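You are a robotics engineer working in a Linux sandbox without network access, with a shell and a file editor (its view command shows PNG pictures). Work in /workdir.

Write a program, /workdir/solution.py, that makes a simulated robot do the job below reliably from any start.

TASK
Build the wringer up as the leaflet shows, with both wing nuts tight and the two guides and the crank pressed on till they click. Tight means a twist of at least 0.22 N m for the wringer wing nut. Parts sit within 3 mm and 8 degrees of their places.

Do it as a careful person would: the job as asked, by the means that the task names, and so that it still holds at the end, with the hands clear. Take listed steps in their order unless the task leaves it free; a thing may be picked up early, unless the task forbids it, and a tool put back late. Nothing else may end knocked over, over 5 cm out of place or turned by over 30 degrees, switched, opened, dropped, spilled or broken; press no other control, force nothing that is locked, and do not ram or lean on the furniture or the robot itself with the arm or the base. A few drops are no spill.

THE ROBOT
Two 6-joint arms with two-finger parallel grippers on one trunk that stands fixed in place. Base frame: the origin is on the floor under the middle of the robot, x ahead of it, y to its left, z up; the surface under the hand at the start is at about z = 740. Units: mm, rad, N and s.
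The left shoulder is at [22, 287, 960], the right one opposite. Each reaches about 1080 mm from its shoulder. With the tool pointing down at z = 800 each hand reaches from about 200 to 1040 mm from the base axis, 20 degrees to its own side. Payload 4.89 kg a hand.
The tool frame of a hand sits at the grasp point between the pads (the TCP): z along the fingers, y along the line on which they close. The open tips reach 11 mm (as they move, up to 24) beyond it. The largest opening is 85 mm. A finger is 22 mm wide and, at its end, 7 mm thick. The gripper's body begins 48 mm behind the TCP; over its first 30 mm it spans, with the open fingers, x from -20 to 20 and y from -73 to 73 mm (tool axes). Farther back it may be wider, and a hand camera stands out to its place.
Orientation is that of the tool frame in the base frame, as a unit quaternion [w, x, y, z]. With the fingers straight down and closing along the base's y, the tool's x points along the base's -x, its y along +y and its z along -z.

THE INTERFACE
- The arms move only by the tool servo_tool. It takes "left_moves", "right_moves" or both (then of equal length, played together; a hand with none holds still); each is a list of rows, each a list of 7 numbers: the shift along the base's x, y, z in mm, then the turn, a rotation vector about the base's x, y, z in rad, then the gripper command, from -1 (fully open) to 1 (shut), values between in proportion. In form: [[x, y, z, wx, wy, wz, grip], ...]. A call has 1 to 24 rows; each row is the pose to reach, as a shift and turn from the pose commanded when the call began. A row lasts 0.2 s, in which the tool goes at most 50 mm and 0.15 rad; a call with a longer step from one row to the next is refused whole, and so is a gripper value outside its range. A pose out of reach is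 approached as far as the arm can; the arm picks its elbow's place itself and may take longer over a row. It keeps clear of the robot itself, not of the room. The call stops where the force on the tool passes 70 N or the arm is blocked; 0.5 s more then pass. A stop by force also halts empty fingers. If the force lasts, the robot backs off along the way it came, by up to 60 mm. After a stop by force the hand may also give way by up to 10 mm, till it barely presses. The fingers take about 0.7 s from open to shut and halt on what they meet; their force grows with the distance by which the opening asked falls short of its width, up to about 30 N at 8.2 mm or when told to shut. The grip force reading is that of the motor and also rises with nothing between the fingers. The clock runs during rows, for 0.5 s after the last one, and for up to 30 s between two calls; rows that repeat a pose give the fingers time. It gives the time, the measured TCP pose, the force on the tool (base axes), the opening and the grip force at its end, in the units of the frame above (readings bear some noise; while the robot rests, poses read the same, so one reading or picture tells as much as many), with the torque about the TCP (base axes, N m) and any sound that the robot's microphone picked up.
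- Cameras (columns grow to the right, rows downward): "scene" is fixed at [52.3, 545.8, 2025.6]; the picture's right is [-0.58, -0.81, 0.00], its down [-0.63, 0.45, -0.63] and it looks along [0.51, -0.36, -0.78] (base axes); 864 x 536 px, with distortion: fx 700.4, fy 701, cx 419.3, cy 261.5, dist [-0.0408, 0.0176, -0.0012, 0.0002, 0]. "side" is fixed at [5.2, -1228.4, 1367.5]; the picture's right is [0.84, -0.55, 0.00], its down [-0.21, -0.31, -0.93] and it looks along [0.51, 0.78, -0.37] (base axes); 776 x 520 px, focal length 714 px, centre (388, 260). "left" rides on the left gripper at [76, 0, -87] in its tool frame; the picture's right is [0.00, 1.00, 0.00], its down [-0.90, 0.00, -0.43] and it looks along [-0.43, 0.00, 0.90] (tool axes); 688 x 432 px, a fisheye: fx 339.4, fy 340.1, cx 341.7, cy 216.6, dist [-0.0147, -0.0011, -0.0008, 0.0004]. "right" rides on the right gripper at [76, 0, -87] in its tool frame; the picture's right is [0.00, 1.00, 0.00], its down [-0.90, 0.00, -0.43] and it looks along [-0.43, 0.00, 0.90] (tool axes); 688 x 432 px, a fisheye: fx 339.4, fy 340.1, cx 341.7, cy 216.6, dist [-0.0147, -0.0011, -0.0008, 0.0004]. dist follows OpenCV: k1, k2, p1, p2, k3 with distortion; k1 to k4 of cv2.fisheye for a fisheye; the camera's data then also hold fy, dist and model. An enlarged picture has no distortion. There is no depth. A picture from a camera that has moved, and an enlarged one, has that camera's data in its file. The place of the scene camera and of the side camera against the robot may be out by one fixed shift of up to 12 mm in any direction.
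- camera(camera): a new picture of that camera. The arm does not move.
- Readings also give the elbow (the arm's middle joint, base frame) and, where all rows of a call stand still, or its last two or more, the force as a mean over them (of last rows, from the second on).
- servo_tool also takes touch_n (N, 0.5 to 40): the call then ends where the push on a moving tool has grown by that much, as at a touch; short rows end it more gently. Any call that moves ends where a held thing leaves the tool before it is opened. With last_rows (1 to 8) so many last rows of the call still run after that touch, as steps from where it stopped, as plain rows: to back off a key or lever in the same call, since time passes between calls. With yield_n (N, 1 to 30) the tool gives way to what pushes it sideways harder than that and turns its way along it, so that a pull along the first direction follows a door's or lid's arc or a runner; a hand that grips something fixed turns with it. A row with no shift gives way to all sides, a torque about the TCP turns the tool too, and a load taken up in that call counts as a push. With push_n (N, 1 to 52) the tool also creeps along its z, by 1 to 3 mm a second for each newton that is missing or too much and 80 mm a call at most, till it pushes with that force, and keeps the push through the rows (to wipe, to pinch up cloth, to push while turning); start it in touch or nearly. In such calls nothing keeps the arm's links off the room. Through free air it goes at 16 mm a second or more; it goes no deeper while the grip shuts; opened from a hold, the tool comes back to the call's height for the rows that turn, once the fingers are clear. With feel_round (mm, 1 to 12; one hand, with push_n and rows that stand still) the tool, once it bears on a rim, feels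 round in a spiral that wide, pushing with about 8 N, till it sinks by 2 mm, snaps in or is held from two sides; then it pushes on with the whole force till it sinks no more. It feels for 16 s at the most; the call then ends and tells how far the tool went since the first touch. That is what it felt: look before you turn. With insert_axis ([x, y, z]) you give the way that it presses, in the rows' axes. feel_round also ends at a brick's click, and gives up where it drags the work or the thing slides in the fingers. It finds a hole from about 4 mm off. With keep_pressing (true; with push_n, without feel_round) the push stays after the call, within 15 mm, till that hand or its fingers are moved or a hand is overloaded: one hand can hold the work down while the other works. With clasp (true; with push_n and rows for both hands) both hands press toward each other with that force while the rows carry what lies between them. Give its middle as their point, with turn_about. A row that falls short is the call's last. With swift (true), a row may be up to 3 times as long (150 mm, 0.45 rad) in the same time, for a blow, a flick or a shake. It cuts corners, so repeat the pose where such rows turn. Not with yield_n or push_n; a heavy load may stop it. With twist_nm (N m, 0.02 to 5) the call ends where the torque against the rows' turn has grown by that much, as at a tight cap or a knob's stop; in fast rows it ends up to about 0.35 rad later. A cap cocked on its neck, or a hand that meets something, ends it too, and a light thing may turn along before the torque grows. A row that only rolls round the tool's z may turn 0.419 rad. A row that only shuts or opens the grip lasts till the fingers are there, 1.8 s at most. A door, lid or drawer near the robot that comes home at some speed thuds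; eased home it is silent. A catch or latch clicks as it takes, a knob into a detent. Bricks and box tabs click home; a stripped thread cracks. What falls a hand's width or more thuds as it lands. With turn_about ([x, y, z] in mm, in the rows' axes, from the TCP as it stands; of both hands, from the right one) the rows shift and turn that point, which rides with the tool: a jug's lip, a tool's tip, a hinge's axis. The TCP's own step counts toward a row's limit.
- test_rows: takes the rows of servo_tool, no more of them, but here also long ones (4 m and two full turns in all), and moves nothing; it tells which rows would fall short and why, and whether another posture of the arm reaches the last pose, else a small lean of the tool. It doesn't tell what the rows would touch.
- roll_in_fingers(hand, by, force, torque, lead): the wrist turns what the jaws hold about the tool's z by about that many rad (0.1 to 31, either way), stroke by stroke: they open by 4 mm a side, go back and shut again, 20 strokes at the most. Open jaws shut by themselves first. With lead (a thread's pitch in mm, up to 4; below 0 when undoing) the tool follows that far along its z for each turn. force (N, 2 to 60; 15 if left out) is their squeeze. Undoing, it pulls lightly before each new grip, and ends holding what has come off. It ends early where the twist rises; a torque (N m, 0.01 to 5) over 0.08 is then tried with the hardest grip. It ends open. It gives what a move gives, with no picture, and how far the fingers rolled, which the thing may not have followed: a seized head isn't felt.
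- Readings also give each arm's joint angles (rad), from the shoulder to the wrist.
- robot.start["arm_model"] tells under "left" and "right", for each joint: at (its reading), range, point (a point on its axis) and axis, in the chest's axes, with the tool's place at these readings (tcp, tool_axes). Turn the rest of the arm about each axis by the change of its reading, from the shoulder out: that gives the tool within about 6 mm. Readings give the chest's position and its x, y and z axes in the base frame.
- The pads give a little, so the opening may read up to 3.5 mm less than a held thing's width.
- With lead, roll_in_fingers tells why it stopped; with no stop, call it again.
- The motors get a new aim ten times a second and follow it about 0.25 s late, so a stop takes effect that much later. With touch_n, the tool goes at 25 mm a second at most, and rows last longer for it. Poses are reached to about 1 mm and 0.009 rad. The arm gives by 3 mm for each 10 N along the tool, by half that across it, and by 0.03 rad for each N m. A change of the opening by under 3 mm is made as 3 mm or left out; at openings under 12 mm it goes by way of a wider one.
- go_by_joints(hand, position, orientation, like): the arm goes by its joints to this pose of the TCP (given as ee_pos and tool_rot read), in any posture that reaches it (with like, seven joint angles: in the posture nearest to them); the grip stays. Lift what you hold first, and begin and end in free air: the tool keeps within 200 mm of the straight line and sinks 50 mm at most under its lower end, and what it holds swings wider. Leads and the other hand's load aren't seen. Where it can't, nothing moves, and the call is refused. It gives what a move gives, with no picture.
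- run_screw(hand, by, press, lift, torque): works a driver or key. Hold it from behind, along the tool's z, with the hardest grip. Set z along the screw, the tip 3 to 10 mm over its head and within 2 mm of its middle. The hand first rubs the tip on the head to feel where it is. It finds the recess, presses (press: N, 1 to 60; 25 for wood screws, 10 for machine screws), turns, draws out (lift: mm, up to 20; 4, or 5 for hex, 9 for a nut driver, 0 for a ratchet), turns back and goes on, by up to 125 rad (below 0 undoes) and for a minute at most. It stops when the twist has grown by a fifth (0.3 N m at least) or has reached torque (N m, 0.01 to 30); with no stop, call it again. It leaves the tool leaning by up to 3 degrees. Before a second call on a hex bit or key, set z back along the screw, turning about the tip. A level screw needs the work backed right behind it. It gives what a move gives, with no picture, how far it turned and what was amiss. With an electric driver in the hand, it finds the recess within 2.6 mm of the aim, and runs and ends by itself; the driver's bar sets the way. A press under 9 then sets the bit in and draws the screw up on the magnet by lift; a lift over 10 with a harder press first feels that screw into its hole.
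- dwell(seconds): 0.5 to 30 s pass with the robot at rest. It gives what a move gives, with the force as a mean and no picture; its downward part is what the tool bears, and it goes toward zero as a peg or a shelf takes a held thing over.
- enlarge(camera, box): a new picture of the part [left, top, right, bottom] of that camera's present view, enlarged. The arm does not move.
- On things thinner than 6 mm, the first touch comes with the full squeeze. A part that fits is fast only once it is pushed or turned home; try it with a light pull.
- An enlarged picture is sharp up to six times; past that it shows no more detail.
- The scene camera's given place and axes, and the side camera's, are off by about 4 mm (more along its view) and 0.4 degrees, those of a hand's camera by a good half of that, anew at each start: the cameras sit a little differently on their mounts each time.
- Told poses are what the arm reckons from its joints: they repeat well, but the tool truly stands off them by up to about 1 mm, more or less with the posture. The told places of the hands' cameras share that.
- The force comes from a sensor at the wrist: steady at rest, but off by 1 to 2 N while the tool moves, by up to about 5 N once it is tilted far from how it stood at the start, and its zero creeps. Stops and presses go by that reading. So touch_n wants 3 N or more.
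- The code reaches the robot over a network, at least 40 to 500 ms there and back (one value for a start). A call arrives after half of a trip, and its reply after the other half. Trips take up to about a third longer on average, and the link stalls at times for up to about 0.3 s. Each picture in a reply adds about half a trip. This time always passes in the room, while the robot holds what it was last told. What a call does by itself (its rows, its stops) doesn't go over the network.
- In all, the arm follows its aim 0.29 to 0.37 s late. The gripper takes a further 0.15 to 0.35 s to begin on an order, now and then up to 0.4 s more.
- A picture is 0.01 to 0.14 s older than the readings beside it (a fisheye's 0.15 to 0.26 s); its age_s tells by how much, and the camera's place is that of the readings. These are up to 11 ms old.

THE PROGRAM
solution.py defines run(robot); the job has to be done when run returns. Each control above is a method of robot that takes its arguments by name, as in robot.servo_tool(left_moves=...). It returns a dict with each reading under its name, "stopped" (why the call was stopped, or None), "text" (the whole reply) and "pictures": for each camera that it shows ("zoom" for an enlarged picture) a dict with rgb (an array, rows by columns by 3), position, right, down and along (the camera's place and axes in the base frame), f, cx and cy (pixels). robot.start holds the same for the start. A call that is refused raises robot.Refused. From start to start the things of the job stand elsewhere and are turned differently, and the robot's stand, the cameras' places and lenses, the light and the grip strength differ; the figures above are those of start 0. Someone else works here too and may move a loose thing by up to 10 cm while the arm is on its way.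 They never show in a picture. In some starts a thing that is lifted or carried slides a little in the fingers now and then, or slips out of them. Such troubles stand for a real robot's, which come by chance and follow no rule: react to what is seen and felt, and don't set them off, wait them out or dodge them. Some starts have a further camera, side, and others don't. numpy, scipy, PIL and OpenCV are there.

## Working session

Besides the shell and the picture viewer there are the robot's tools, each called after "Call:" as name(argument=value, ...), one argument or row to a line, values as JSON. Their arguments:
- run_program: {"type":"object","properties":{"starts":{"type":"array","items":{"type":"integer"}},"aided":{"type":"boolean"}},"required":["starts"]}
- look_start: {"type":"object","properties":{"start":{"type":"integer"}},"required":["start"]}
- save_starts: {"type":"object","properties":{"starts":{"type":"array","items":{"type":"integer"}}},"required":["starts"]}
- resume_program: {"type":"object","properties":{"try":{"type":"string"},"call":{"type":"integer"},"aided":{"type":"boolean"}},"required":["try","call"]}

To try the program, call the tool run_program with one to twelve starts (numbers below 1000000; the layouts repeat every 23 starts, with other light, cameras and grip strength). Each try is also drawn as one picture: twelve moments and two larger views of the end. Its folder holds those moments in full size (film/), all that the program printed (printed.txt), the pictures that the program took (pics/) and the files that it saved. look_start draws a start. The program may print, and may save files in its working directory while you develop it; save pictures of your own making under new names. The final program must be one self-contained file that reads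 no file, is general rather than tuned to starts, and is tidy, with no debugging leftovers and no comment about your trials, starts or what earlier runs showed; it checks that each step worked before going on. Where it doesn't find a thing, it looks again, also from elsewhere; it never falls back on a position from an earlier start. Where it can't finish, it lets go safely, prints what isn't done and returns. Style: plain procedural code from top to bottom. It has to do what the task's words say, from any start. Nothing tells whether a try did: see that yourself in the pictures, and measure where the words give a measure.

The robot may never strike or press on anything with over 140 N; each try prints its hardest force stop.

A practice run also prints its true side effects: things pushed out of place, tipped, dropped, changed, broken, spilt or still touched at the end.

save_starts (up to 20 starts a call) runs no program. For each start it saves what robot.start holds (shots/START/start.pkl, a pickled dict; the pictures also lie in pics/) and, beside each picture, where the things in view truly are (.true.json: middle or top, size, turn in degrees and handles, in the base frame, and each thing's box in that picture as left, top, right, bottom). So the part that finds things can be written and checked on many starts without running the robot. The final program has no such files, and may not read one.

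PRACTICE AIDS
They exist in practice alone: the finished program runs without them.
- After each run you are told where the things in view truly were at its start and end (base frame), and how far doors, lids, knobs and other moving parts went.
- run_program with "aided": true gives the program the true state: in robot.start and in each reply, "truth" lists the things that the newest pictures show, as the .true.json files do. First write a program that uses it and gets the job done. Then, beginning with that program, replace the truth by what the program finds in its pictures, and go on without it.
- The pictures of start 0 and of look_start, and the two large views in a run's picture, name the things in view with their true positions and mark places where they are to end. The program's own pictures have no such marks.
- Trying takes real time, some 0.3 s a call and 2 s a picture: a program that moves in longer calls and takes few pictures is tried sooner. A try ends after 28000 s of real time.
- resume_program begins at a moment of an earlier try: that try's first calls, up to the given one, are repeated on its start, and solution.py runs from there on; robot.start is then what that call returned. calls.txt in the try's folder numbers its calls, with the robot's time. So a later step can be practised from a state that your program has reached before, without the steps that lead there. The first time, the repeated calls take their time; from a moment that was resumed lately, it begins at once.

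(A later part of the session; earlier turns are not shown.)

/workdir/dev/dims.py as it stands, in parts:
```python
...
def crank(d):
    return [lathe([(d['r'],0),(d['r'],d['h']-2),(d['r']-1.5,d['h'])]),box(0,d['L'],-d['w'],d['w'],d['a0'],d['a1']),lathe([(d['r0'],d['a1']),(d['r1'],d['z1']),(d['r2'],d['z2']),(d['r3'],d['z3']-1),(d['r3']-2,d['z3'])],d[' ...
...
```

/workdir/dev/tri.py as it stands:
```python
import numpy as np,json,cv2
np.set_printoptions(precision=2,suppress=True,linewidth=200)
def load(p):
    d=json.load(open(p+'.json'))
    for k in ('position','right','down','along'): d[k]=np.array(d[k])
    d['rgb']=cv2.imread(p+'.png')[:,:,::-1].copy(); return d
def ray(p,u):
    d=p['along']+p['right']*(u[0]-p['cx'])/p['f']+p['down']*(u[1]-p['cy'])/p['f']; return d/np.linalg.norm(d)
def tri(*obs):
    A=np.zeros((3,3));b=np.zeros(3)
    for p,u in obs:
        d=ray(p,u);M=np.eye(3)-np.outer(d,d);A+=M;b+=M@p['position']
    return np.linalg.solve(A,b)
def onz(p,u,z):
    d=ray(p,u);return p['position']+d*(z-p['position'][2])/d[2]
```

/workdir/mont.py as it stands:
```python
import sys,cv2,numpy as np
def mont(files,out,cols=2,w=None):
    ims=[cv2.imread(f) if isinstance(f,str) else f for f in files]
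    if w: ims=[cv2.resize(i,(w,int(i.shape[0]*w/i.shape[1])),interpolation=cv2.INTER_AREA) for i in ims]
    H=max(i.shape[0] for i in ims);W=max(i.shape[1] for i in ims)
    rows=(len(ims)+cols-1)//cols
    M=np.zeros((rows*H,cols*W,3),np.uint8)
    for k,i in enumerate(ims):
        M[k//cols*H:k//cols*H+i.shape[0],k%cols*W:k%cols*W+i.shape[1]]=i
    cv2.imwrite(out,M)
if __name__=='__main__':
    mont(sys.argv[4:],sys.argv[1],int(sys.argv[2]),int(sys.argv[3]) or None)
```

View /workdir/pics/m1.png

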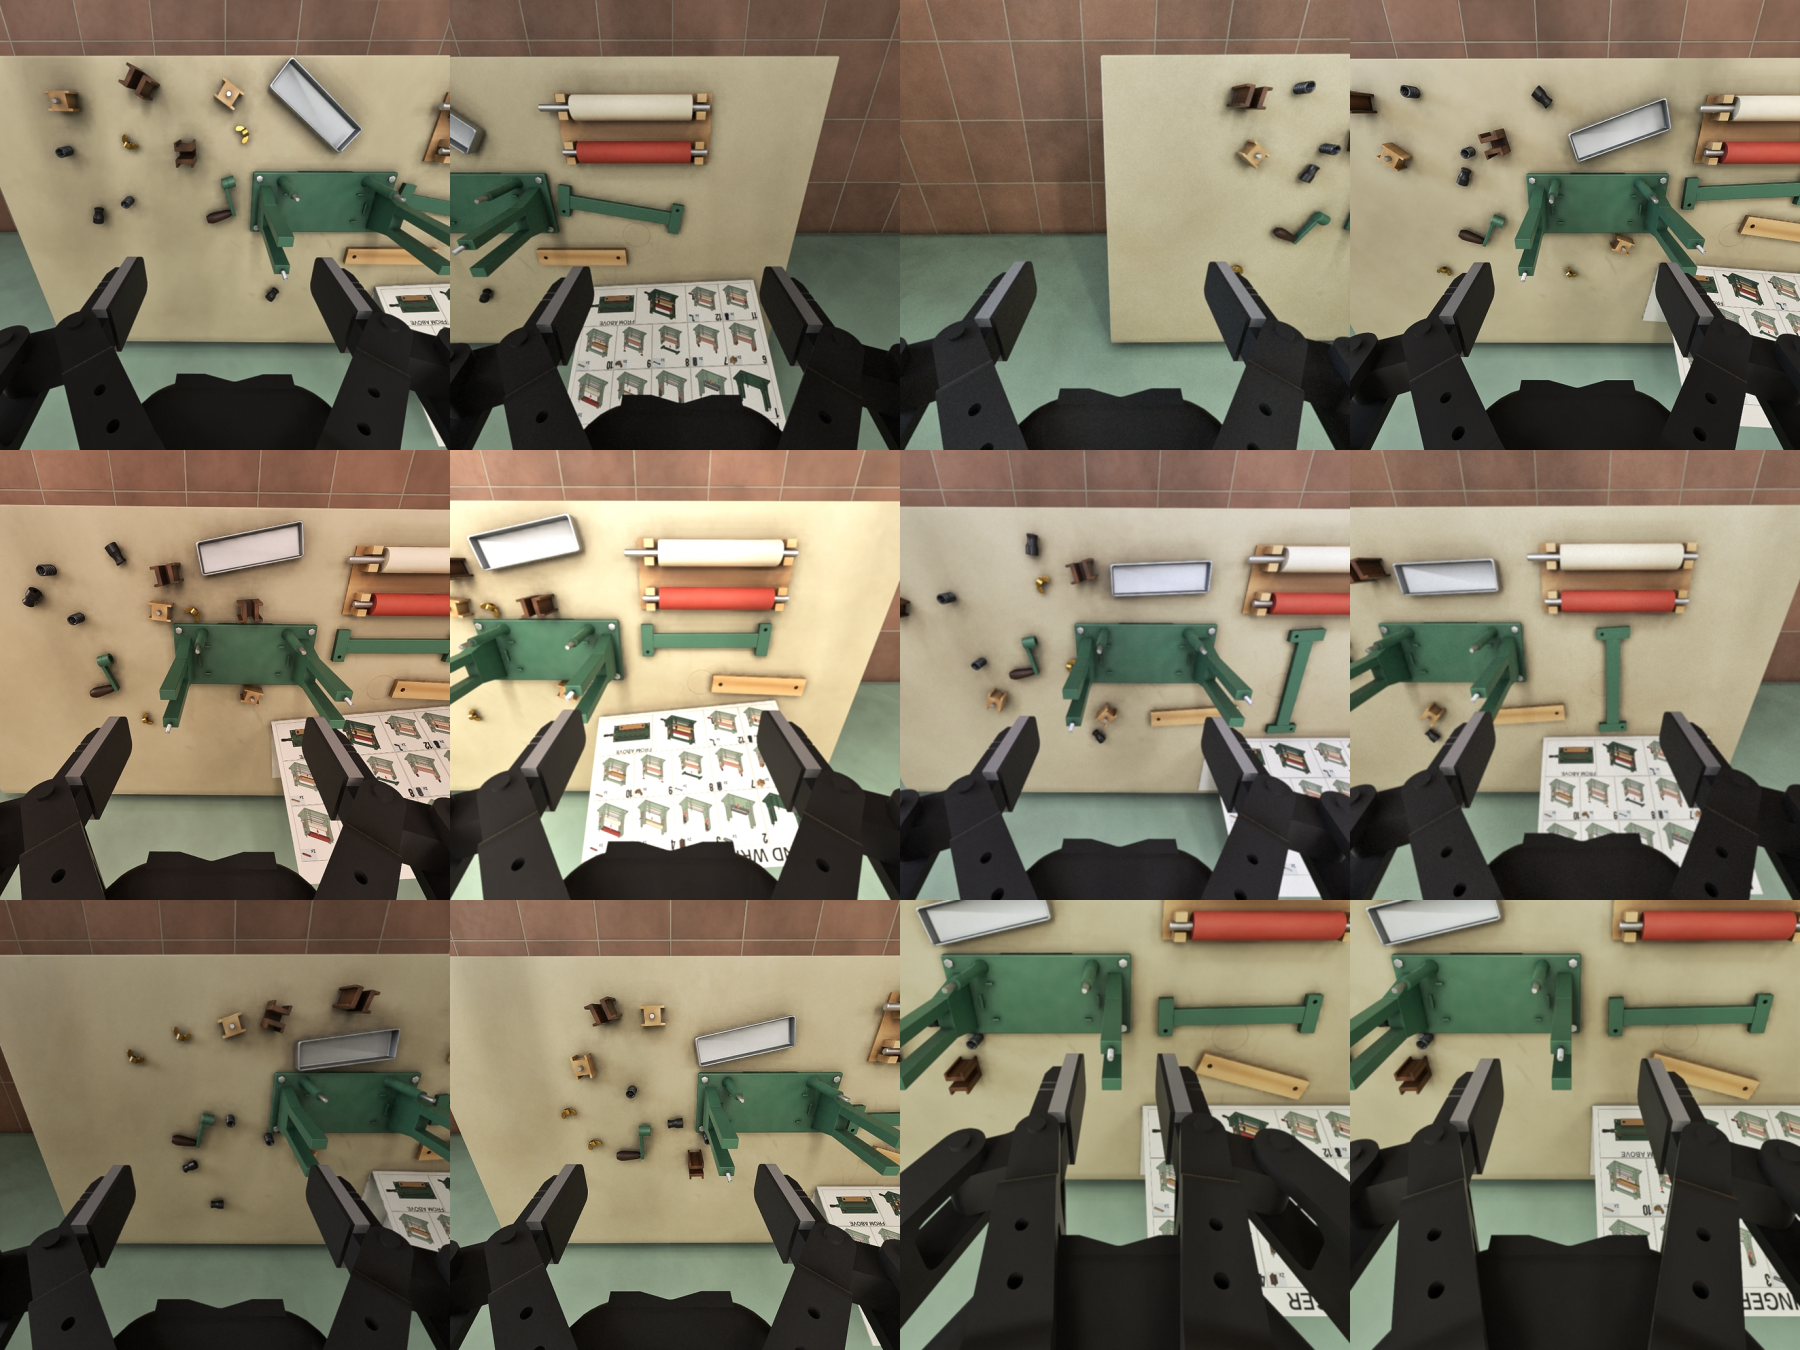

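```bash
mkdir -p /workdir/dev/src; cd /workdir/dev; cat > src/01_head.py <<'E'
"""Builds the hand wringer in the order of its leaflet.

The hand cameras find every part by matching its shape to the pictures. A part is picked up,
put down and taken anew until it lies well in a hand that reaches its place, and is then
fitted by sight and by touch. Lengths are in mm; a pose is a 4 x 4 matrix.
"""
from itertools import product
from types import SimpleNamespace as Record

import cv2
import numpy as np
from numpy.linalg import inv, norm
from scipy.spatial import ConvexHull
from scipy.spatial.transform import Rotation


# ---------------------------------------------------------------- poses

def pose(axes, origin=(0, 0, 0)):
    T = np.eye(4)
    T[:3, :3], T[:3, 3] = axes, origin
    return T


def shift(x=0, y=0, z=0):
    return pose(np.eye(3), (x, y, z))


def turn(axis, degrees):
    i, j = {"x": (1, 2), "y": (2, 0), "z": (0, 1)}[axis]
    T = np.eye(4)
    T[i, i] = T[j, j] = np.cos(np.radians(degrees))
    T[j, i] = np.sin(np.radians(degrees))
    T[i, j] = -T[j, i]
    return T


def motion(v):
    """The pose for a shift v[:3] and a rotation vector v[3:]."""
    return pose(cv2.Rodrigues(np.array(v[3:6], float))[0], v[:3])


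def nudged(T, v):
    """T shifted, and turned about its own origin, along the outer axes."""
    return pose(motion(v)[:3, :3] @ T[:3, :3], T[:3, 3] + v[:3])


def between(A, B):
    """The nudge that takes A to B."""
    return np.r_[B[:3, 3] - A[:3, 3], Rotation.from_matrix(B[:3, :3] @ A[:3, :3].T).as_rotvec()]


def apply(T, points):
    return np.asarray(points, float) @ T[:3, :3].T + T[:3, 3]


def unit(v):
    return v / (norm(v, axis=-1, keepdims=True) + 1e-12)


E
cat > src/02_shapes.py <<'E'
# ---------------------------------------------------------------- shapes

TABLE, GREEN, WOOD, BROWN, BLACK, BRASS, STEEL, RED, CREAM = range(9)
SIDES = (1, -1)

# The frame's axes: origin on the table between the uprights, x away from the feed board,
# y along the rollers and away from the crank.
BASE_TOP, SLOT_FLOOR, POST_TOP, STUD_TOP = 12, 82, 205.5, 228
UPRIGHT_Y, STUD_X = 120, 23.2
PIN_X, PIN_Y, PIN_FOOT, PIN_TOP = -56.5, 85.7, 99, 124
AXLE_Z, AXLE_END = 95, 160


def box(x0, x1, y0, y1, z0, z1, bevel=0):
    lo, hi = np.minimum([x0, y0, z0], [x1, y1, z1]), np.maximum([x0, y0, z0], [x1, y1, z1])
    signs = np.array(list(product(SIDES, repeat=3)))
    return np.vstack([(lo + hi) / 2 + signs * ((hi - lo) / 2 - bevel * (1 - e)) for e in np.eye(3)])


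def lathe(profile, x=0, y=0):
    """A round body along z, from pairs of radius and height."""
    a = np.arange(28) * 2 * np.pi / 28
    return np.vstack([np.c_[x + r * np.cos(a), y + r * np.sin(a), z + 0 * a] for r, z in profile])


def shape(*bodies):
    """A shape of convex bodies (colour, corners), with points strewn along their edges."""
    corners = np.vstack([points for _, points in bodies])
    lo, hi = corners.min(0), corners.max(0)
    spacing = np.clip(norm(hi - lo) / 70, 1, 3)
    planes, hulls, rows = [], [], []
    for k, (colour, points) in enumerate(bodies):
        hull = ConvexHull(points)
        planes.append(np.unique(hull.equations.round(5), axis=0))
        hulls.append(points[hull.vertices])
        for i, neighbours in enumerate(hull.neighbors):
            for j in neighbours[neighbours > i]:
                n1, n2 = hull.equations[[i, j], :3]
                if n1 @ n2 < 0.99999:
                    a, b = points[np.intersect1d(hull.simplices[i], hull.simplices[j])]
                    count = max(1, int(norm(b - a) / spacing))
                    rows += [np.r_[a + (b - a) * (m + 0.5) / count, unit(b - a), n1, n2, colour, k]
                             for m in range(count)]
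    rows = np.array(rows)
    for k, p in enumerate(planes):
        rows = rows[(rows[:, 13] == k) | ((rows[:, :3] @ p[:, :3].T + p[:, 3]).max(1) > 0.05)]
    return Record(planes=planes, hulls=hulls, colours=[colour for colour, _ in bodies],
                  corners=np.vstack(hulls), middle=(lo + hi) / 2, radius=norm(hi - lo) / 2,
                  points=rows[:, :3], along=rows[:, 3:6], face1=rows[:, 6:9], face2=rows[:, 9:12],
                  colour=rows[:, 12].astype(int))


def frame_shape():
    bodies = [(GREEN, box(-75.3, 60.3, -146, 146, 0, BASE_TOP, 2.6))]
    for s in SIDES:
        y0, y1 = s * UPRIGHT_Y - 10.85, s * UPRIGHT_Y + 10.85
        foot = np.vstack([box(-48.6, 48.6, y0, y1, 11, 11), box(-31, 31, y0, y1, SLOT_FLOOR, SLOT_FLOOR)])
        bodies += [(GREEN, box(k * 15.35, k * 31.05, y0, y1, SLOT_FLOOR, POST_TOP)) for k in SIDES]
        bodies += [
            (GREEN, foot),
            (GREEN, lathe([(8, BASE_TOP), (8, PIN_FOOT)], PIN_X, s * PIN_Y)),
            (STEEL, lathe([(4, PIN_FOOT), (4, PIN_TOP - 1), (3, PIN_TOP)], PIN_X, s * PIN_Y)),
            (STEEL, lathe([(3, POST_TOP), (3, STUD_TOP - 1), (2, STUD_TOP)], -s * STUD_X, s * UPRIGHT_Y))]
    return shape(*bodies)


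def flanges(colour, height):
    return [(colour, box(k * 11.85, k * 15.87, s * 14.4, s * 21.5, 0, height)) for k in SIDES for s in SIDES]


def roller_shape(colour, end):
    return shape((colour, lathe([(19, -102), (20, -101), (20, 101), (19, 102)])),
                 (STEEL, lathe([(5, -133), (6, -132), (6, -102)])),
                 (STEEL, lathe([(6, 102), (6, end - 1), (5, end)])))


def wing(side):
    outline = [(7, 2.5), (11.6, 3.6), (16.8, 10.4), (16.8, 15.4), (13.8, 18.8), (10.6, 17.8), (6.5, 9.7)]
    return BRASS, np.array([[side * x, y, z] for x, z in outline for y in (-1.6, 1.6)])


def trough_corners():
    outline = [(90, 22.5), (89.3, 25), (87.5, 26.8), (85, 27.5)]
    return np.array([[k * x, s * y, z] for x, y in outline for k in SIDES for s in SIDES for z in (0, 23.8)])


SHAPES = {
    "frame": frame_shape(),
    "trough": shape((STEEL, trough_corners())),
    "axle block": shape((BROWN, box(-15.87, 15.87, -14.4, 14.4, 0, 7)), *flanges(BROWN, 57),
                        *[(BROWN, box(-15.87, 15.87, s * 6.95, s * 14.4, 7, 57)) for s in SIDES]),
    "cream roller": roller_shape(CREAM, AXLE_END),
    "red roller": roller_shape(RED, 133),
    "pressure block": shape((WOOD, box(-15.87, 15.87, -14.4, 14.4, 0, 29.4)), *flanges(WOOD, 29.4),
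                            (STEEL, lathe([(5, 29.4), (5, 39), (3.5, 41.1)]))),
    "spring": shape((BLACK, lathe([(8.5, 0.3), (9.5, 1.5), (9.5, 29.5), (8.5, 30.7)]))),
    "yoke": shape((GREEN, box(-108, 108, -15, 15, 0, 12, 0.5)),
                  *[(GREEN, box(s * 108, s * 131, -34, 34, 0, 12, 0.5)) for s in SIDES]),
    "wing nut": shape((BRASS, lathe([(7.8, 0), (7.3, 9.5)])), wing(1), wing(-1)),
    "feed board": shape((WOOD, box(-103, 103, -21, 21, 0, 12, 0.5))),
    "guide": shape((BLACK, lathe([(11, 0), (11, 13.1), (8.45, 20)])),
                   (BLACK, lathe([(8.45, 20), (8.15, 25)])),
                   (BLACK, lathe([(8.15, 25), (9.5, 30), (9.85, 32.1), (8.5, 33.1)]))),
    "crank": shape((GREEN, lathe([(12, 0), (12, 24), (10.5, 26)])),
                   (GREEN, box(0, 74, -7.2, 7.2, 17.5, 24.8)),
                   (BROWN, lathe([(5.9, 24.8), (8.9, 32), (12.3, 68.3), (8.5, 79.3), (6.5, 80.3)], 66.7))),
}


E
cat > tl.py <<'E'
import sys,json,glob,os
sys.path.insert(0,'/workdir')
from mont import mont
exec(''.join(open(f).read() for f in sorted(glob.glob('/workdir/dev/src/*.py'))))
np.set_printoptions(precision=2,suppress=True,linewidth=200)
KIND={'drip trough':'trough','forked axle block':'axle block','cream driven roller':'cream roller','red top roller':'red roller','pale pressure block':'pressure block','steel coil spring':'spring','green top yoke':'yoke','beech feed board':'feed board','wringer wing nut':'wing nut','black cloth guide':'guide','wringer crank':'crank'}
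def true_pose(t):
    k=KIND[t['name']];T=shift(*t['centre'])@turn('z',t['yaw'])
    if k=='wing nut': T=T@turn('x',90)
    if k=='guide': T=T@turn('y',94)
    if k=='crank': T=T@turn('x',86)
    if 'roller' in k: T=shift(*t['centre'])@turn('x',90)
    return k,T@shift(*-SHAPES[k].middle)
def raw(p):
    d=json.load(open(p+'.json'))
    for k in ('position','right','down','along'): d[k]=np.array(d[k])
    d['rgb']=cv2.imread(p+'.png')[:,:,::-1].copy(); return d
E
cat > c1.py <<'E'
from tl import *
import collections,pickle
names='TABLE GREEN WOOD BROWN BLACK BRASS STEEL RED CREAM'.split()
def F(rgb):
    L=np.log(rgb.astype(np.float32)+12); return np.stack([L.mean(-1),L[...,0]-L[...,1],L[...,1]-L[...,2]],-1)
data=collections.defaultdict(list)
for D in sorted(glob.glob('../runs/005_start*/')):
    tr=json.load(open(D+'truth.json'));refs=[]
    for i,t in enumerate(tr):
        p=raw(D+f'p{i}');k,T=true_pose(t);C=inv(pose(np.c_[p['right'],p['down'],p['along']],p['position']))@T;m=SHAPES[k]
        lab=np.zeros(p['rgb'].shape[:2],np.uint8)
        for h,c in sorted(zip(m.hulls,m.colours),key=lambda a:-norm(apply(C,a[0]).mean(0))):
            Q=apply(C,h);cv2.fillConvexPoly(lab,cv2.convexHull((Q[:,:2]/Q[:,2:]*p['f']+[p['cx'],p['cy']]).astype(np.int32)),c)
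        f=F(cv2.GaussianBlur(p['rgb'],(0,0),1));sc=p['f']/C[2,3]
        yy,xx=np.indices(lab.shape);free=~((abs(xx-p['cx'])>.28*p['f'])&(yy-p['cy']>.12*p['f']))
        near=cv2.dilate(lab,np.ones((int(40*sc),)*2))>0
        ref=np.median(f[(lab==0)&free&(near if 'roll' not in k else True)&(f[...,1]>-.08)&(f[...,1]<.2)&(f[...,0]>4.5)],0);f=f-ref;refs.append(ref)
        dist=np.clip(norm(f*[.3,2,1.5],axis=-1),0,.35).astype(np.float32)*free;r=int(7*sc)
        sco=cv2.matchTemplate(np.pad(dist,r),(lab>0).astype(np.float32),cv2.TM_CCORR);j=np.unravel_index(sco.argmax(),sco.shape)
        if 'roll' not in k: lab=np.roll(lab,(j[0]-r,j[1]-r),(0,1))
        for c in set(m.colours)|{0}:
            if c==0 and m.radius>45: continue
            e=cv2.erode((lab==c).astype(np.uint8),np.ones((int(sc*(2.5 if 'roll' not in k else 9))+1,)*2))>0
            v=f[e&free&(cv2.dilate(lab,np.ones((int(20*sc),)*2))>0)]
            if len(v)>30: data[c,k if c else ''].append(v[np.random.choice(len(v),300)])
    print(D[-8:],' '.join(str(r) for r in np.array(refs)[[1,5,7,11,13,15,9,10]]))
pickle.dump(dict(data),open('col.pkl','wb'))
cols=[(0,200,200),(0,200,0),(0,128,255),(40,60,140),(255,0,255),(255,255,255),(255,150,0),(0,0,255),(200,200,120)]
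im=np.zeros((600,1500,3),np.uint8)
for (c,k),v in sorted(data.items()):
    a=np.vstack(v);print(names[c],k,*[np.percentile(a[:,j],[5,50,95]) for j in range(3)])
    for q in a[np.random.choice(len(a),1500)]:
        cv2.circle(im,(int(250+q[1]*450),int(500-q[2]*400)),0,cols[c]);cv2.circle(im,(int(1300+q[0]*250),int(420-(q[1]+q[2])*250)),0,cols[c])
cv2.imwrite('../pics/m1.png',im)
E
python3 c1.py
```

```text
start10/ [4.93 0.16 0.24] [5.   0.16 0.27] [5.13 0.13 0.21] [4.78 0.18 0.25] [5.12 0.13 0.21] [5.09 0.15 0.25] [5.32 0.09 0.22] [5.29 0.1  0.23]
start11/ [5.02 0.07 0.15] [4.95 0.08 0.18] [5.24 0.05 0.12] [5.12 0.06 0.16] [5.29 0.05 0.11] [5.08 0.06 0.15] [5.06 0.07 0.19] [5.09 0.08 0.21]
start14/ [4.74 0.11 0.23] [4.67 0.11 0.26] [4.73 0.09 0.25] [4.88 0.09 0.23] [4.75 0.09 0.26] [4.75 0.1  0.25] [4.84 0.08 0.24] [4.8  0.1  0.25]
start17/ [5.02 0.09 0.25] [5.13 0.07 0.21] [4.87 0.1  0.25] [5.07 0.07 0.23] [5.12 0.08 0.24] [4.89 0.08 0.25] [5.12 0.06 0.25] [5.03 0.08 0.27]
start23/ [5.1  0.07 0.19] [5.1  0.08 0.19] [5.06 0.08 0.21] [5.1  0.07 0.18] [5.04 0.07 0.22] [4.97 0.07 0.21] [4.88 0.07 0.22] [4.88 0.09 0.23]
_start8/ [5.05 0.06 0.19] [5.14 0.05 0.19] [5.01 0.05 0.19] [5.04 0.05 0.21] [5.16 0.06 0.17] [5.02 0.05 0.21] [5.   0.07 0.21] [5.1  0.07 0.21]
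TABLE  [-0.56 -0.06  0.06] [-0.02  0.    0.03] [-0.02  0.    0.03]
GREEN crank [-0.73 -0.52 -0.17] [-0.47 -0.42 -0.16] [-0.05  0.02  0.05]
GREEN yoke [-0.86 -0.5  -0.38] [-0.45 -0.42 -0.25] [-0.02  0.01  0.04]
WOOD feed board [-0.67  0.    0.12] [0.03 0.12 0.19] [0.1  0.15 0.22]
WOOD pressure block [-0.81 -0.04  0.13] [0.06 0.12 0.2 ] [0.08 0.14 0.21]
BROWN axle block [-1.75 -0.86 -0.44] [0.09 0.21 0.3 ] [-0.09  0.05  0.15]
BROWN crank [-1.41 -1.04 -0.6 ] [0.08 0.18 0.27] [-0.15 -0.05  0.06]
BLACK guide [-1.42 -1.17 -0.52] [-0.09 -0.03  0.02] [-0.24 -0.15 -0.02]
BLACK spring [-1.75 -0.91 -0.17] [-0.28 -0.06  0.03] [-0.26 -0.16  0.02]
BRASS wing nut [-1.05 -0.58  0.17] [-0.35  0.21  0.29] [0.03 0.58 0.68]
STEEL cream roller [-0.64  0.11  0.39] [-0.08 -0.05  0.09] [-0.22 -0.17  0.09]
STEEL pressure block [-0.46  0.06  0.48] [-0.09 -0.05  0.13] [-0.21 -0.16  0.08]
STEEL red roller [-0.78  0.06  0.37] [-0.08 -0.05  0.11] [-0.2  -0.17  0.02]
STEEL trough [-0.47  0.25  0.39] [-0.1  -0.08 -0.07] [-0.21 -0.19 -0.15]
RED red roller [-0.81 -0.45 -0.28] [0.59 0.71 0.8 ] [-0.06 -0.02  0.04]
CREAM cream roller [-0.06  0.23  0.37] [-0.08 -0.03  0.05] [-0.21 -0.1   0.02]
```

View /workdir/pics/m1.png

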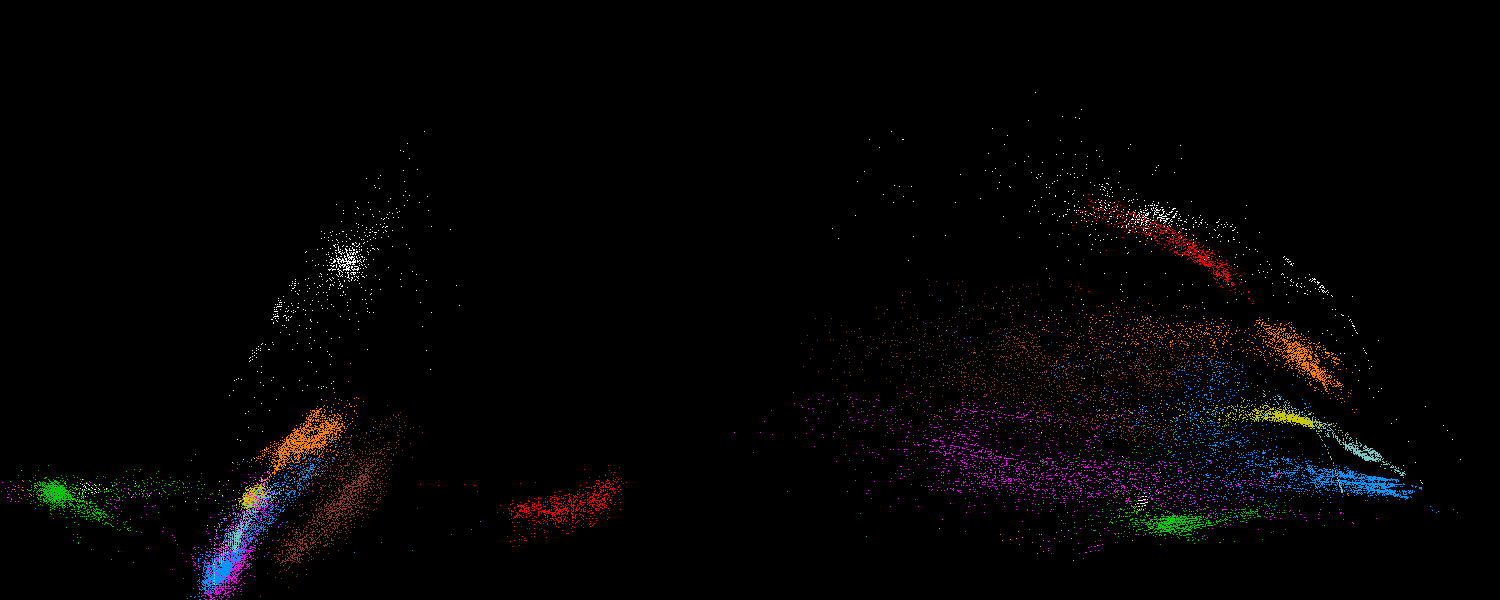

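```bash
cd /workdir/dev; python3 - <<'E'
from tri import *
from scipy.optimize import least_squares
p=load('../runs/002_start0/pics/001_zoom')
a,b=onz(p,(331,516),741),onz(p,(700,297),741);e=(b-a)/np.linalg.norm(b-a);print(a,b,np.linalg.norm(b-a))
for u,q in (((163,235),a),((582,28),b)):
    d=ray(p,u);P=p['position']+d*((q-p['position'])@e)/(d@e);print(P,np.linalg.norm(P-q))
E
cat > src/04_vision.py <<'E'
# ---------------------------------------------------------------- pictures

def picture(arm, shot):
    """An enlarged picture with its pose, and its colours told against those of the table."""
    u, _, vt = np.linalg.svd(np.c_[shot["right"], shot["down"], shot["along"]])
    told = pose(u @ vt, shot["position"])
    rgb = cv2.GaussianBlur(shot["rgb"][..., :3].astype(np.float32), (0, 0), 1.0)
    r, g, b = np.moveaxis(np.log(rgb + 12), 2, 0)
    tint = np.dstack([(r + g + b) / 3, r - g - 0.45 * (g - b), g - b])
    some = tint[::4, ::4][rgb[::4, ::4].max(2) < 250]
    if arm.table_tint is None:
        yellowish = some[(some[:, 0] > 4.3) & (abs(some[:, 1]) < 0.1) & (some[:, 2] > 0.08)]
        table = np.median(yellowish if len(yellowish) else some, axis=0)
        if len(yellowish) > 0.15 * len(some):
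            arm.table_tint = table
    else:
        table = arm.table_tint
    for _ in range(2):
        alike = some[(abs(some - table) < (0.6, 0.045, 0.06)).all(1)]
        if len(alike) > 0.1 * len(some):
            table = np.median(alike, axis=0)
    return Record(told=told, eye=told @ arm.camera_error, f=shot["f"],
                  centre=np.array([shot["cx"], shot["cy"]]) - 0.4, size=np.array(rgb.shape[1::-1]),
                  tint=tint - table, lab=cv2.cvtColor(rgb / 255, cv2.COLOR_RGB2Lab),
                  tool=arm.tool, opening=arm.opening)


def likeness(tint, colour):
    """How well each pixel fits the colour, from 0 to 1."""
    def over(value, limit, width):
        return np.clip((value - limit) / width + 0.5, 0, 1)

    light, red, yellow = np.moveaxis(tint, -1, 0)
    if colour == GREEN:
        return over(-red, 0.17, 0.2) * over(-yellow, -0.3, 0.1)
    if colour == WOOD:
        return over(yellow + 0.7 * red, 0.09, 0.07) * over(-yellow, -0.38, 0.1) * over(-abs(red - 0.05), -0.09, 0.05)
    if colour == BROWN:
        return over(red - 0.2 * yellow, 0.105, 0.07) * over(-red, -0.45, 0.1) * over(-light, 0.2, 0.2)
    if colour == BRASS:
        return over(yellow + 0.2 * np.maximum(light, 0), 0.28, 0.2)
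    if colour == RED:
        return over(red, 0.4, 0.25)
    plain = over(-abs(red), -0.095, 0.06)
    if colour == BLACK:
        grey = over(-yellow, 0.06, 0.06) * over(-light, 0.25, 0.25)
        return plain * np.maximum(grey, over(-light, 1.0, 0.3) * over(-yellow, -0.08, 0.06))
    if colour == STEEL:
        return plain * over(-yellow, 0.08, 0.08) * over(light, -1.1, 0.3)
    if colour == CREAM:
        return plain * over(0.25 * light - yellow, 0.05, 0.08)
    return plain * over(-abs(yellow), -0.09, 0.04) * over(light, -0.9, 0.2)


def project(pic, points):
    """Pixels of points that are given in the camera's axes."""
    return points[..., :2] / np.maximum(points[..., 2:], 5) * pic.f + pic.centre


def pixels(pic, points):
    return project(pic, apply(inv(pic.eye), points))


def on_level(pic, uv, z):
    """Where the rays of these pixels meet the level z."""
    uv = np.atleast_2d(uv)
    rays = np.c_[(uv - pic.centre) / pic.f, np.ones(len(uv))] @ pic.eye[:3, :3].T
    return pic.eye[:3, 3] + rays * (z - pic.eye[2, 3]) / np.minimum(rays[:, 2:], -1e-3)


def hand_things(tool, opening):
    return [thing("palm", tool)] + [thing("finger", tool @ T) for T in finger_poses(opening)]


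def polygons(pic, item):
    """The bodies of a thing as the picture shows them: (colour, polygon), the farthest first."""
    form, T = SHAPES[item.kind], inv(pic.eye) @ item.pose
    bodies = sorted(zip(form.colours, (apply(T, hull) for hull in form.hulls)), key=lambda b: -norm(b[1].mean(0)))
    return [(colour, cv2.convexHull(project(pic, points).astype(np.float32))[:, 0])
            for colour, points in bodies if points[:, 2].max() > 5]


def fill(image, polygon, value):
    cv2.fillConvexPoly(image, np.round(polygon * 16).astype(np.int32), int(value), cv2.LINE_8, 4)


def covered(pic, items, grow=0):
    """The mask of the pixels that these things cover."""
    mask = np.zeros(pic.size[::-1], np.uint8)
    for item in items:
        for _, polygon in polygons(pic, item):
            fill(mask, polygon, 1)
    return cv2.dilate(mask, np.ones((2 * grow + 1,) * 2)) > 0


def hidden(points, eye, form):
    """Which of the points the shape hides from the eye, all in the shape's axes."""
    rays = unit(eye - points)
    out = np.zeros(len(points), bool)
    near = np.flatnonzero(norm(np.cross(form.middle - points, rays), axis=1) < form.radius)
    for planes in form.planes if len(near) else ():
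        slope = rays[near] @ planes[:, :3].T + 1e-9
        t = -(points[near] @ planes[:, :3].T + planes[:, 3] + 0.05) / slope
        leave = np.minimum(np.where(slope > 0, t, 1e9).min(1), norm(eye - points[near], axis=1))
        out[near] |= leave > np.where(slope < 0, t, 0).max(1).clip(0)
    return out


def outline(pic, kind, T, others):
    """The visible outline of a shape at T in the camera's axes: points, pixels, outward normals, colours."""
    form, eye = SHAPES[kind], inv(T)[:3, 3]
    sight = eye - form.points
    i = np.flatnonzero((sight * form.face1).sum(1) * (sight * form.face2).sum(1) < 0)
    seen = apply(T, form.points[i])
    uv = project(pic, seen)
    i = i[(uv > 4).all(1) & (uv < pic.size - 5).all(1) & (seen[:, 2] > 20)]
    i = i[~hidden(form.points[i], eye, form)]
    for other in others:
        M = inv(other.pose) @ pic.eye
        i = i[~hidden(apply(M @ T, form.points[i]), M[:3, 3], SHAPES[other.kind])]
    points = form.points[i]
    uv = project(pic, apply(T, points))
    normal = unit(project(pic, apply(T, points + 0.1 * form.along[i])) - uv)[:, ::-1] * (1, -1)
    outward = project(pic, apply(T, points + 0.1 * (form.face1[i] + form.face2[i]))) - uv
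    return points, uv, normal * np.sign((normal * outward).sum(1))[:, None], form.colour[i]


def find_edges(pic, uv, normal, colours, reach):
    """How far along each normal the body's colour ends, and how clear that edge is."""
    gap = int(np.clip(reach.mean(), 5, 8))
    steps = np.arange(-np.ceil(reach.max()) - gap / 2, np.ceil(reach.max()) + gap / 2 + 0.1, 0.5)
    tint = lab = 0
    for aside in (-1.5, 0, 1.5):
        at = (uv + aside * normal[:, ::-1] * (1, -1))[:, None] + steps[:, None] * normal[:, None]
        at = at.astype(np.float32)
        tint = tint + cv2.remap(pic.tint, at, None, cv2.INTER_LINEAR, borderMode=cv2.BORDER_REPLICATE) / 3
        lab = lab + cv2.remap(pic.lab, at, None, cv2.INTER_LINEAR, borderMode=cv2.BORDER_REPLICATE) / 3
    like = np.zeros(tint.shape[:2])
    for colour in set(colours):
        like[colours == colour] = likeness(tint[colours == colour], colour)
    slope = norm((lab[:, gap + 2:2 - gap] - lab[:, gap - 2:-gap - 2]) * (0.5, 1, 1), axis=2)
    merit = np.sqrt(slope) * (like[:, :-2 * gap] - like[:, 2 * gap:]).clip(0)
    steps = steps[gap:-gap]
    peak = (slope >= np.roll(slope, 1, 1)) & (slope > np.roll(slope, -1, 1))
    peak[:, [0, -1]] = False
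    best = (merit * peak * np.exp(-(steps / reach[:, None]) ** 2)).argmax(1).clip(1, len(steps) - 2)
    row = np.arange(len(uv))
    a, b, c = (slope[row, best + k] for k in (-1, 0, 1))
    offset = steps[best] + 0.25 * ((a - c) / (a + c - 2 * b - 1e-6)).clip(-1, 1)
    return offset, ((merit * peak)[row, best] / 0.7 - 0.2).clip(0, 1)


def adjust(sightings, spread, reaches, start=None):
    """Fits unknowns of the given spread so that outlines fall on the pictures' edges.

    A sighting is (picture, kind, function from the unknowns to the pose in the camera's axes,
    things that may hide it). Gives the unknowns and the share of the outlines that agrees.
    """
    spread = np.array(spread, float)
    x = np.zeros(len(spread)) if start is None else start.copy()
    agree = [0]
    for reach in reaches:
        normal_matrix, pull, agree = np.eye(len(x)), -x / spread, []
        for pic, kind, placed, others in sightings:
            T = placed(x)
            points, uv, normal, colours = outline(pic, kind, T, others)
            if len(points) < 5:
                continue
            scale = pic.f / apply(T, points)[:, 2]
            span = np.minimum(reach * scale + 2, 60)
            offset, weight = find_edges(pic, uv, normal, colours, span)
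            agree += list((weight > 0.2) & (abs(offset) < 1 + 0.5 * scale))
            weight = weight / (1 + (offset / (0.5 * span)) ** 2) / (1.5 + 0.3 * scale)
            J = np.array([((project(pic, apply(placed(x + 1e-3 * step), points)) - uv) * normal).sum(1) * 1e3
                          for step in np.diag(spread)]) * weight
            normal_matrix += J @ J.T
            pull = pull + J @ (offset * weight)
        x += spread * np.linalg.solve(normal_matrix, pull)
    return x, sum(agree) / max(len(agree), 20)


def refine(pics, item, others, spread, reaches=(4, 3, 2, 1.2, 0.7, 0.5), axes=np.eye(4)):
    """The pose near the thing's that fits the pictures best. The spread is along the given axes."""
    about = pose(axes[:3, :3], middle(item))
    rest = inv(about) @ item.pose
    sightings = [(pic, item.kind, lambda x, M=inv(pic.eye) @ about: M @ motion(x) @ rest,
                  others + hand_things(pic.tool, pic.opening)) for pic in pics]
    x, agree = adjust(sightings, spread, reaches)
    return about @ motion(x) @ rest, agree


def blind_mask(pic, others):
    return covered(pic, others + hand_things(pic.tool, pic.opening), 2)


def colour_match(pic, item, blind):
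    """The share of the thing that is in plain view, and the share of that which has its colours."""
    labels = np.zeros(pic.size[::-1], np.uint8)
    whole = np.zeros((400, 400), np.uint8)
    for colour, polygon in polygons(pic, item):
        fill(labels, polygon, colour)
        fill(whole, (polygon - pic.size / 2) / pic.size * 200 + 199.5, 1)
    free = (labels > 0) & ~blind
    if free.sum() < 30:
        return 0, 0
    good = sum(likeness(pic.tint[free & (labels == c)], c).sum() for c in set(SHAPES[item.kind].colours))
    return free.sum() / (labels > 0).sum() * whole[100:300, 100:300].sum() / whole.sum(), good / free.sum()


def match_poses(pic, kind, guesses, reach, blind):
    """Slides each guess over the picture by up to reach mm. Gives (score, pose), the best first."""
    form = SHAPES[kind]
    centre = apply(guesses[0], form.middle)
    cell = np.clip(form.radius / 24, 1, max(2.5, form.radius / 60))
    zoom = min(1, apply(inv(pic.eye), centre)[2] / pic.f / cell)
    slack = int(reach / cell) + 2
    drawn = [[(c, (p + 0.5) * zoom - 0.5) for c, p in polygons(pic, thing(kind, T))] for T in guesses]
    every = np.vstack([p for bodies in drawn for _, p in bodies]).clip(-pic.size * zoom, 2 * pic.size * zoom)
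    low = np.floor(every.min(0)) - 5
    size = (every.max(0) + 6 - low).astype(int)
    crop = np.c_[np.eye(2), slack - low]

    def shrunk(image):
        small = cv2.resize(image.astype(np.float32), None, fx=zoom, fy=zoom, interpolation=cv2.INTER_AREA)
        return cv2.warpAffine(small, crop, tuple(size + 2 * slack), flags=cv2.INTER_NEAREST)

    free = shrunk(~blind)
    like = {colour: shrunk(likeness(pic.tint, colour) * ~blind) for colour in set(form.colours)}
    found = []
    for T, bodies in zip(guesses, drawn):
        labels = np.zeros(size[::-1], np.uint8)
        for colour, polygon in bodies:
            fill(labels, polygon - low, colour)
        inside = (labels > 0).astype(np.float32)
        score = -0.7 * cv2.matchTemplate(free, inside, cv2.TM_CCORR)
        for colour in like:
            body = (labels == colour).astype(np.float32)
            rim = cv2.dilate(body, np.ones((7, 7))) * (1 - inside)
            score += cv2.matchTemplate(like[colour], 1.7 * body - 0.7 * rim, cv2.TM_CCORR)
        _, top, _, at = cv2.minMaxLoc(score)
        old = apply(T, form.middle)
        new = on_level(pic, pixels(pic, old) + (np.array(at) - slack) / zoom, old[2])[0]
        found.append((top / max(inside.sum(), 1), shift(*(new - old)) @ T))
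    return sorted(found, key=lambda entry: -entry[0])


def recognise(pic, kinds, uv, reach, others):
    """The thing of one of these kinds that rests on the table near the pixel, with its score."""
    blind = blind_mask(pic, [other for other in others if other.kind != "rack"])
    best = (0, None)
    for kind in kinds:
        form, found = SHAPES[kind], []
        for rest, yaws, doubt in RESTS[kind]:
            height = world.table_z + apply(rest, form.middle)[2]
            x, y, _ = on_level(pic, uv, height)[0]
            guesses = [shift(x, y, world.table_z) @ turn("z", yaw) @ rest for yaw in yaws]
            found += [(score - doubt, doubt, T) for score, T in match_poses(pic, kind, guesses, reach, blind)[:3]]
        found.sort(key=lambda entry: -entry[0])
        for score, doubt, T in found[:5]:
            if score > max(0.15, found[0][0] - 0.2):
                T = match_poses(pic, kind, [T], reach / 2, blind)[0][1]
                wide = max(3, form.radius / 12)
                T, agree = refine([pic], thing(kind, T), others, ON_TABLE, (wide, wide, wide / 2, 1.5, 1, 0.6))
                share, match = colour_match(pic, thing(kind, T), blind)
                score = (agree + match) / 2 * min(1, share / 0.7) - doubt
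                if score > best[0]:
                    best = (score, thing(kind, T))
    return best


def patches(pic, colour, known, least):
    """Middles and half sizes (pixels) of the patches of a colour on the table that no known thing explains."""
    table = np.zeros(pic.size[::-1], np.uint8)
    rows, columns = np.indices(table[::4, ::4].shape) * 4
    under = on_level(pic, np.c_[columns.ravel(), rows.ravel()], world.table_z)[:, :2]
    inside = ((under > world.table[0]) & (under < world.table[1])).all(1).reshape(rows.shape)
    table = cv2.resize(inside.astype(np.uint8), tuple(pic.size), interpolation=cv2.INTER_NEAREST)
    mask = table & (likeness(pic.tint, colour) > 0.5) & ~known
    mask = cv2.morphologyEx(cv2.morphologyEx(mask, cv2.MORPH_OPEN, np.ones((3, 3))), cv2.MORPH_CLOSE, np.ones((5, 5)))
    found = []
    for left, top, width, height, area in cv2.connectedComponentsWithStats(mask)[2][1:]:
        uv = np.array([left + width / 2, top + height / 2])
        scale = pic.f / apply(inv(pic.eye), on_level(pic, uv, world.table_z))[0, 2]
        if area / scale ** 2 > least:
            found.append((area / scale ** 2, uv, max(width, height) / 2 / scale))
    return sorted(found, key=lambda entry: -entry[0])


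E
```

```text
[1047.17  501.52  741.  ] [1078.77   79.7   741.  ] 423.0002967565448
[1200.77  513.02 1000.36] 301.6470245793714
[1228.82   90.94 1003.25] 302.35143463910595
```

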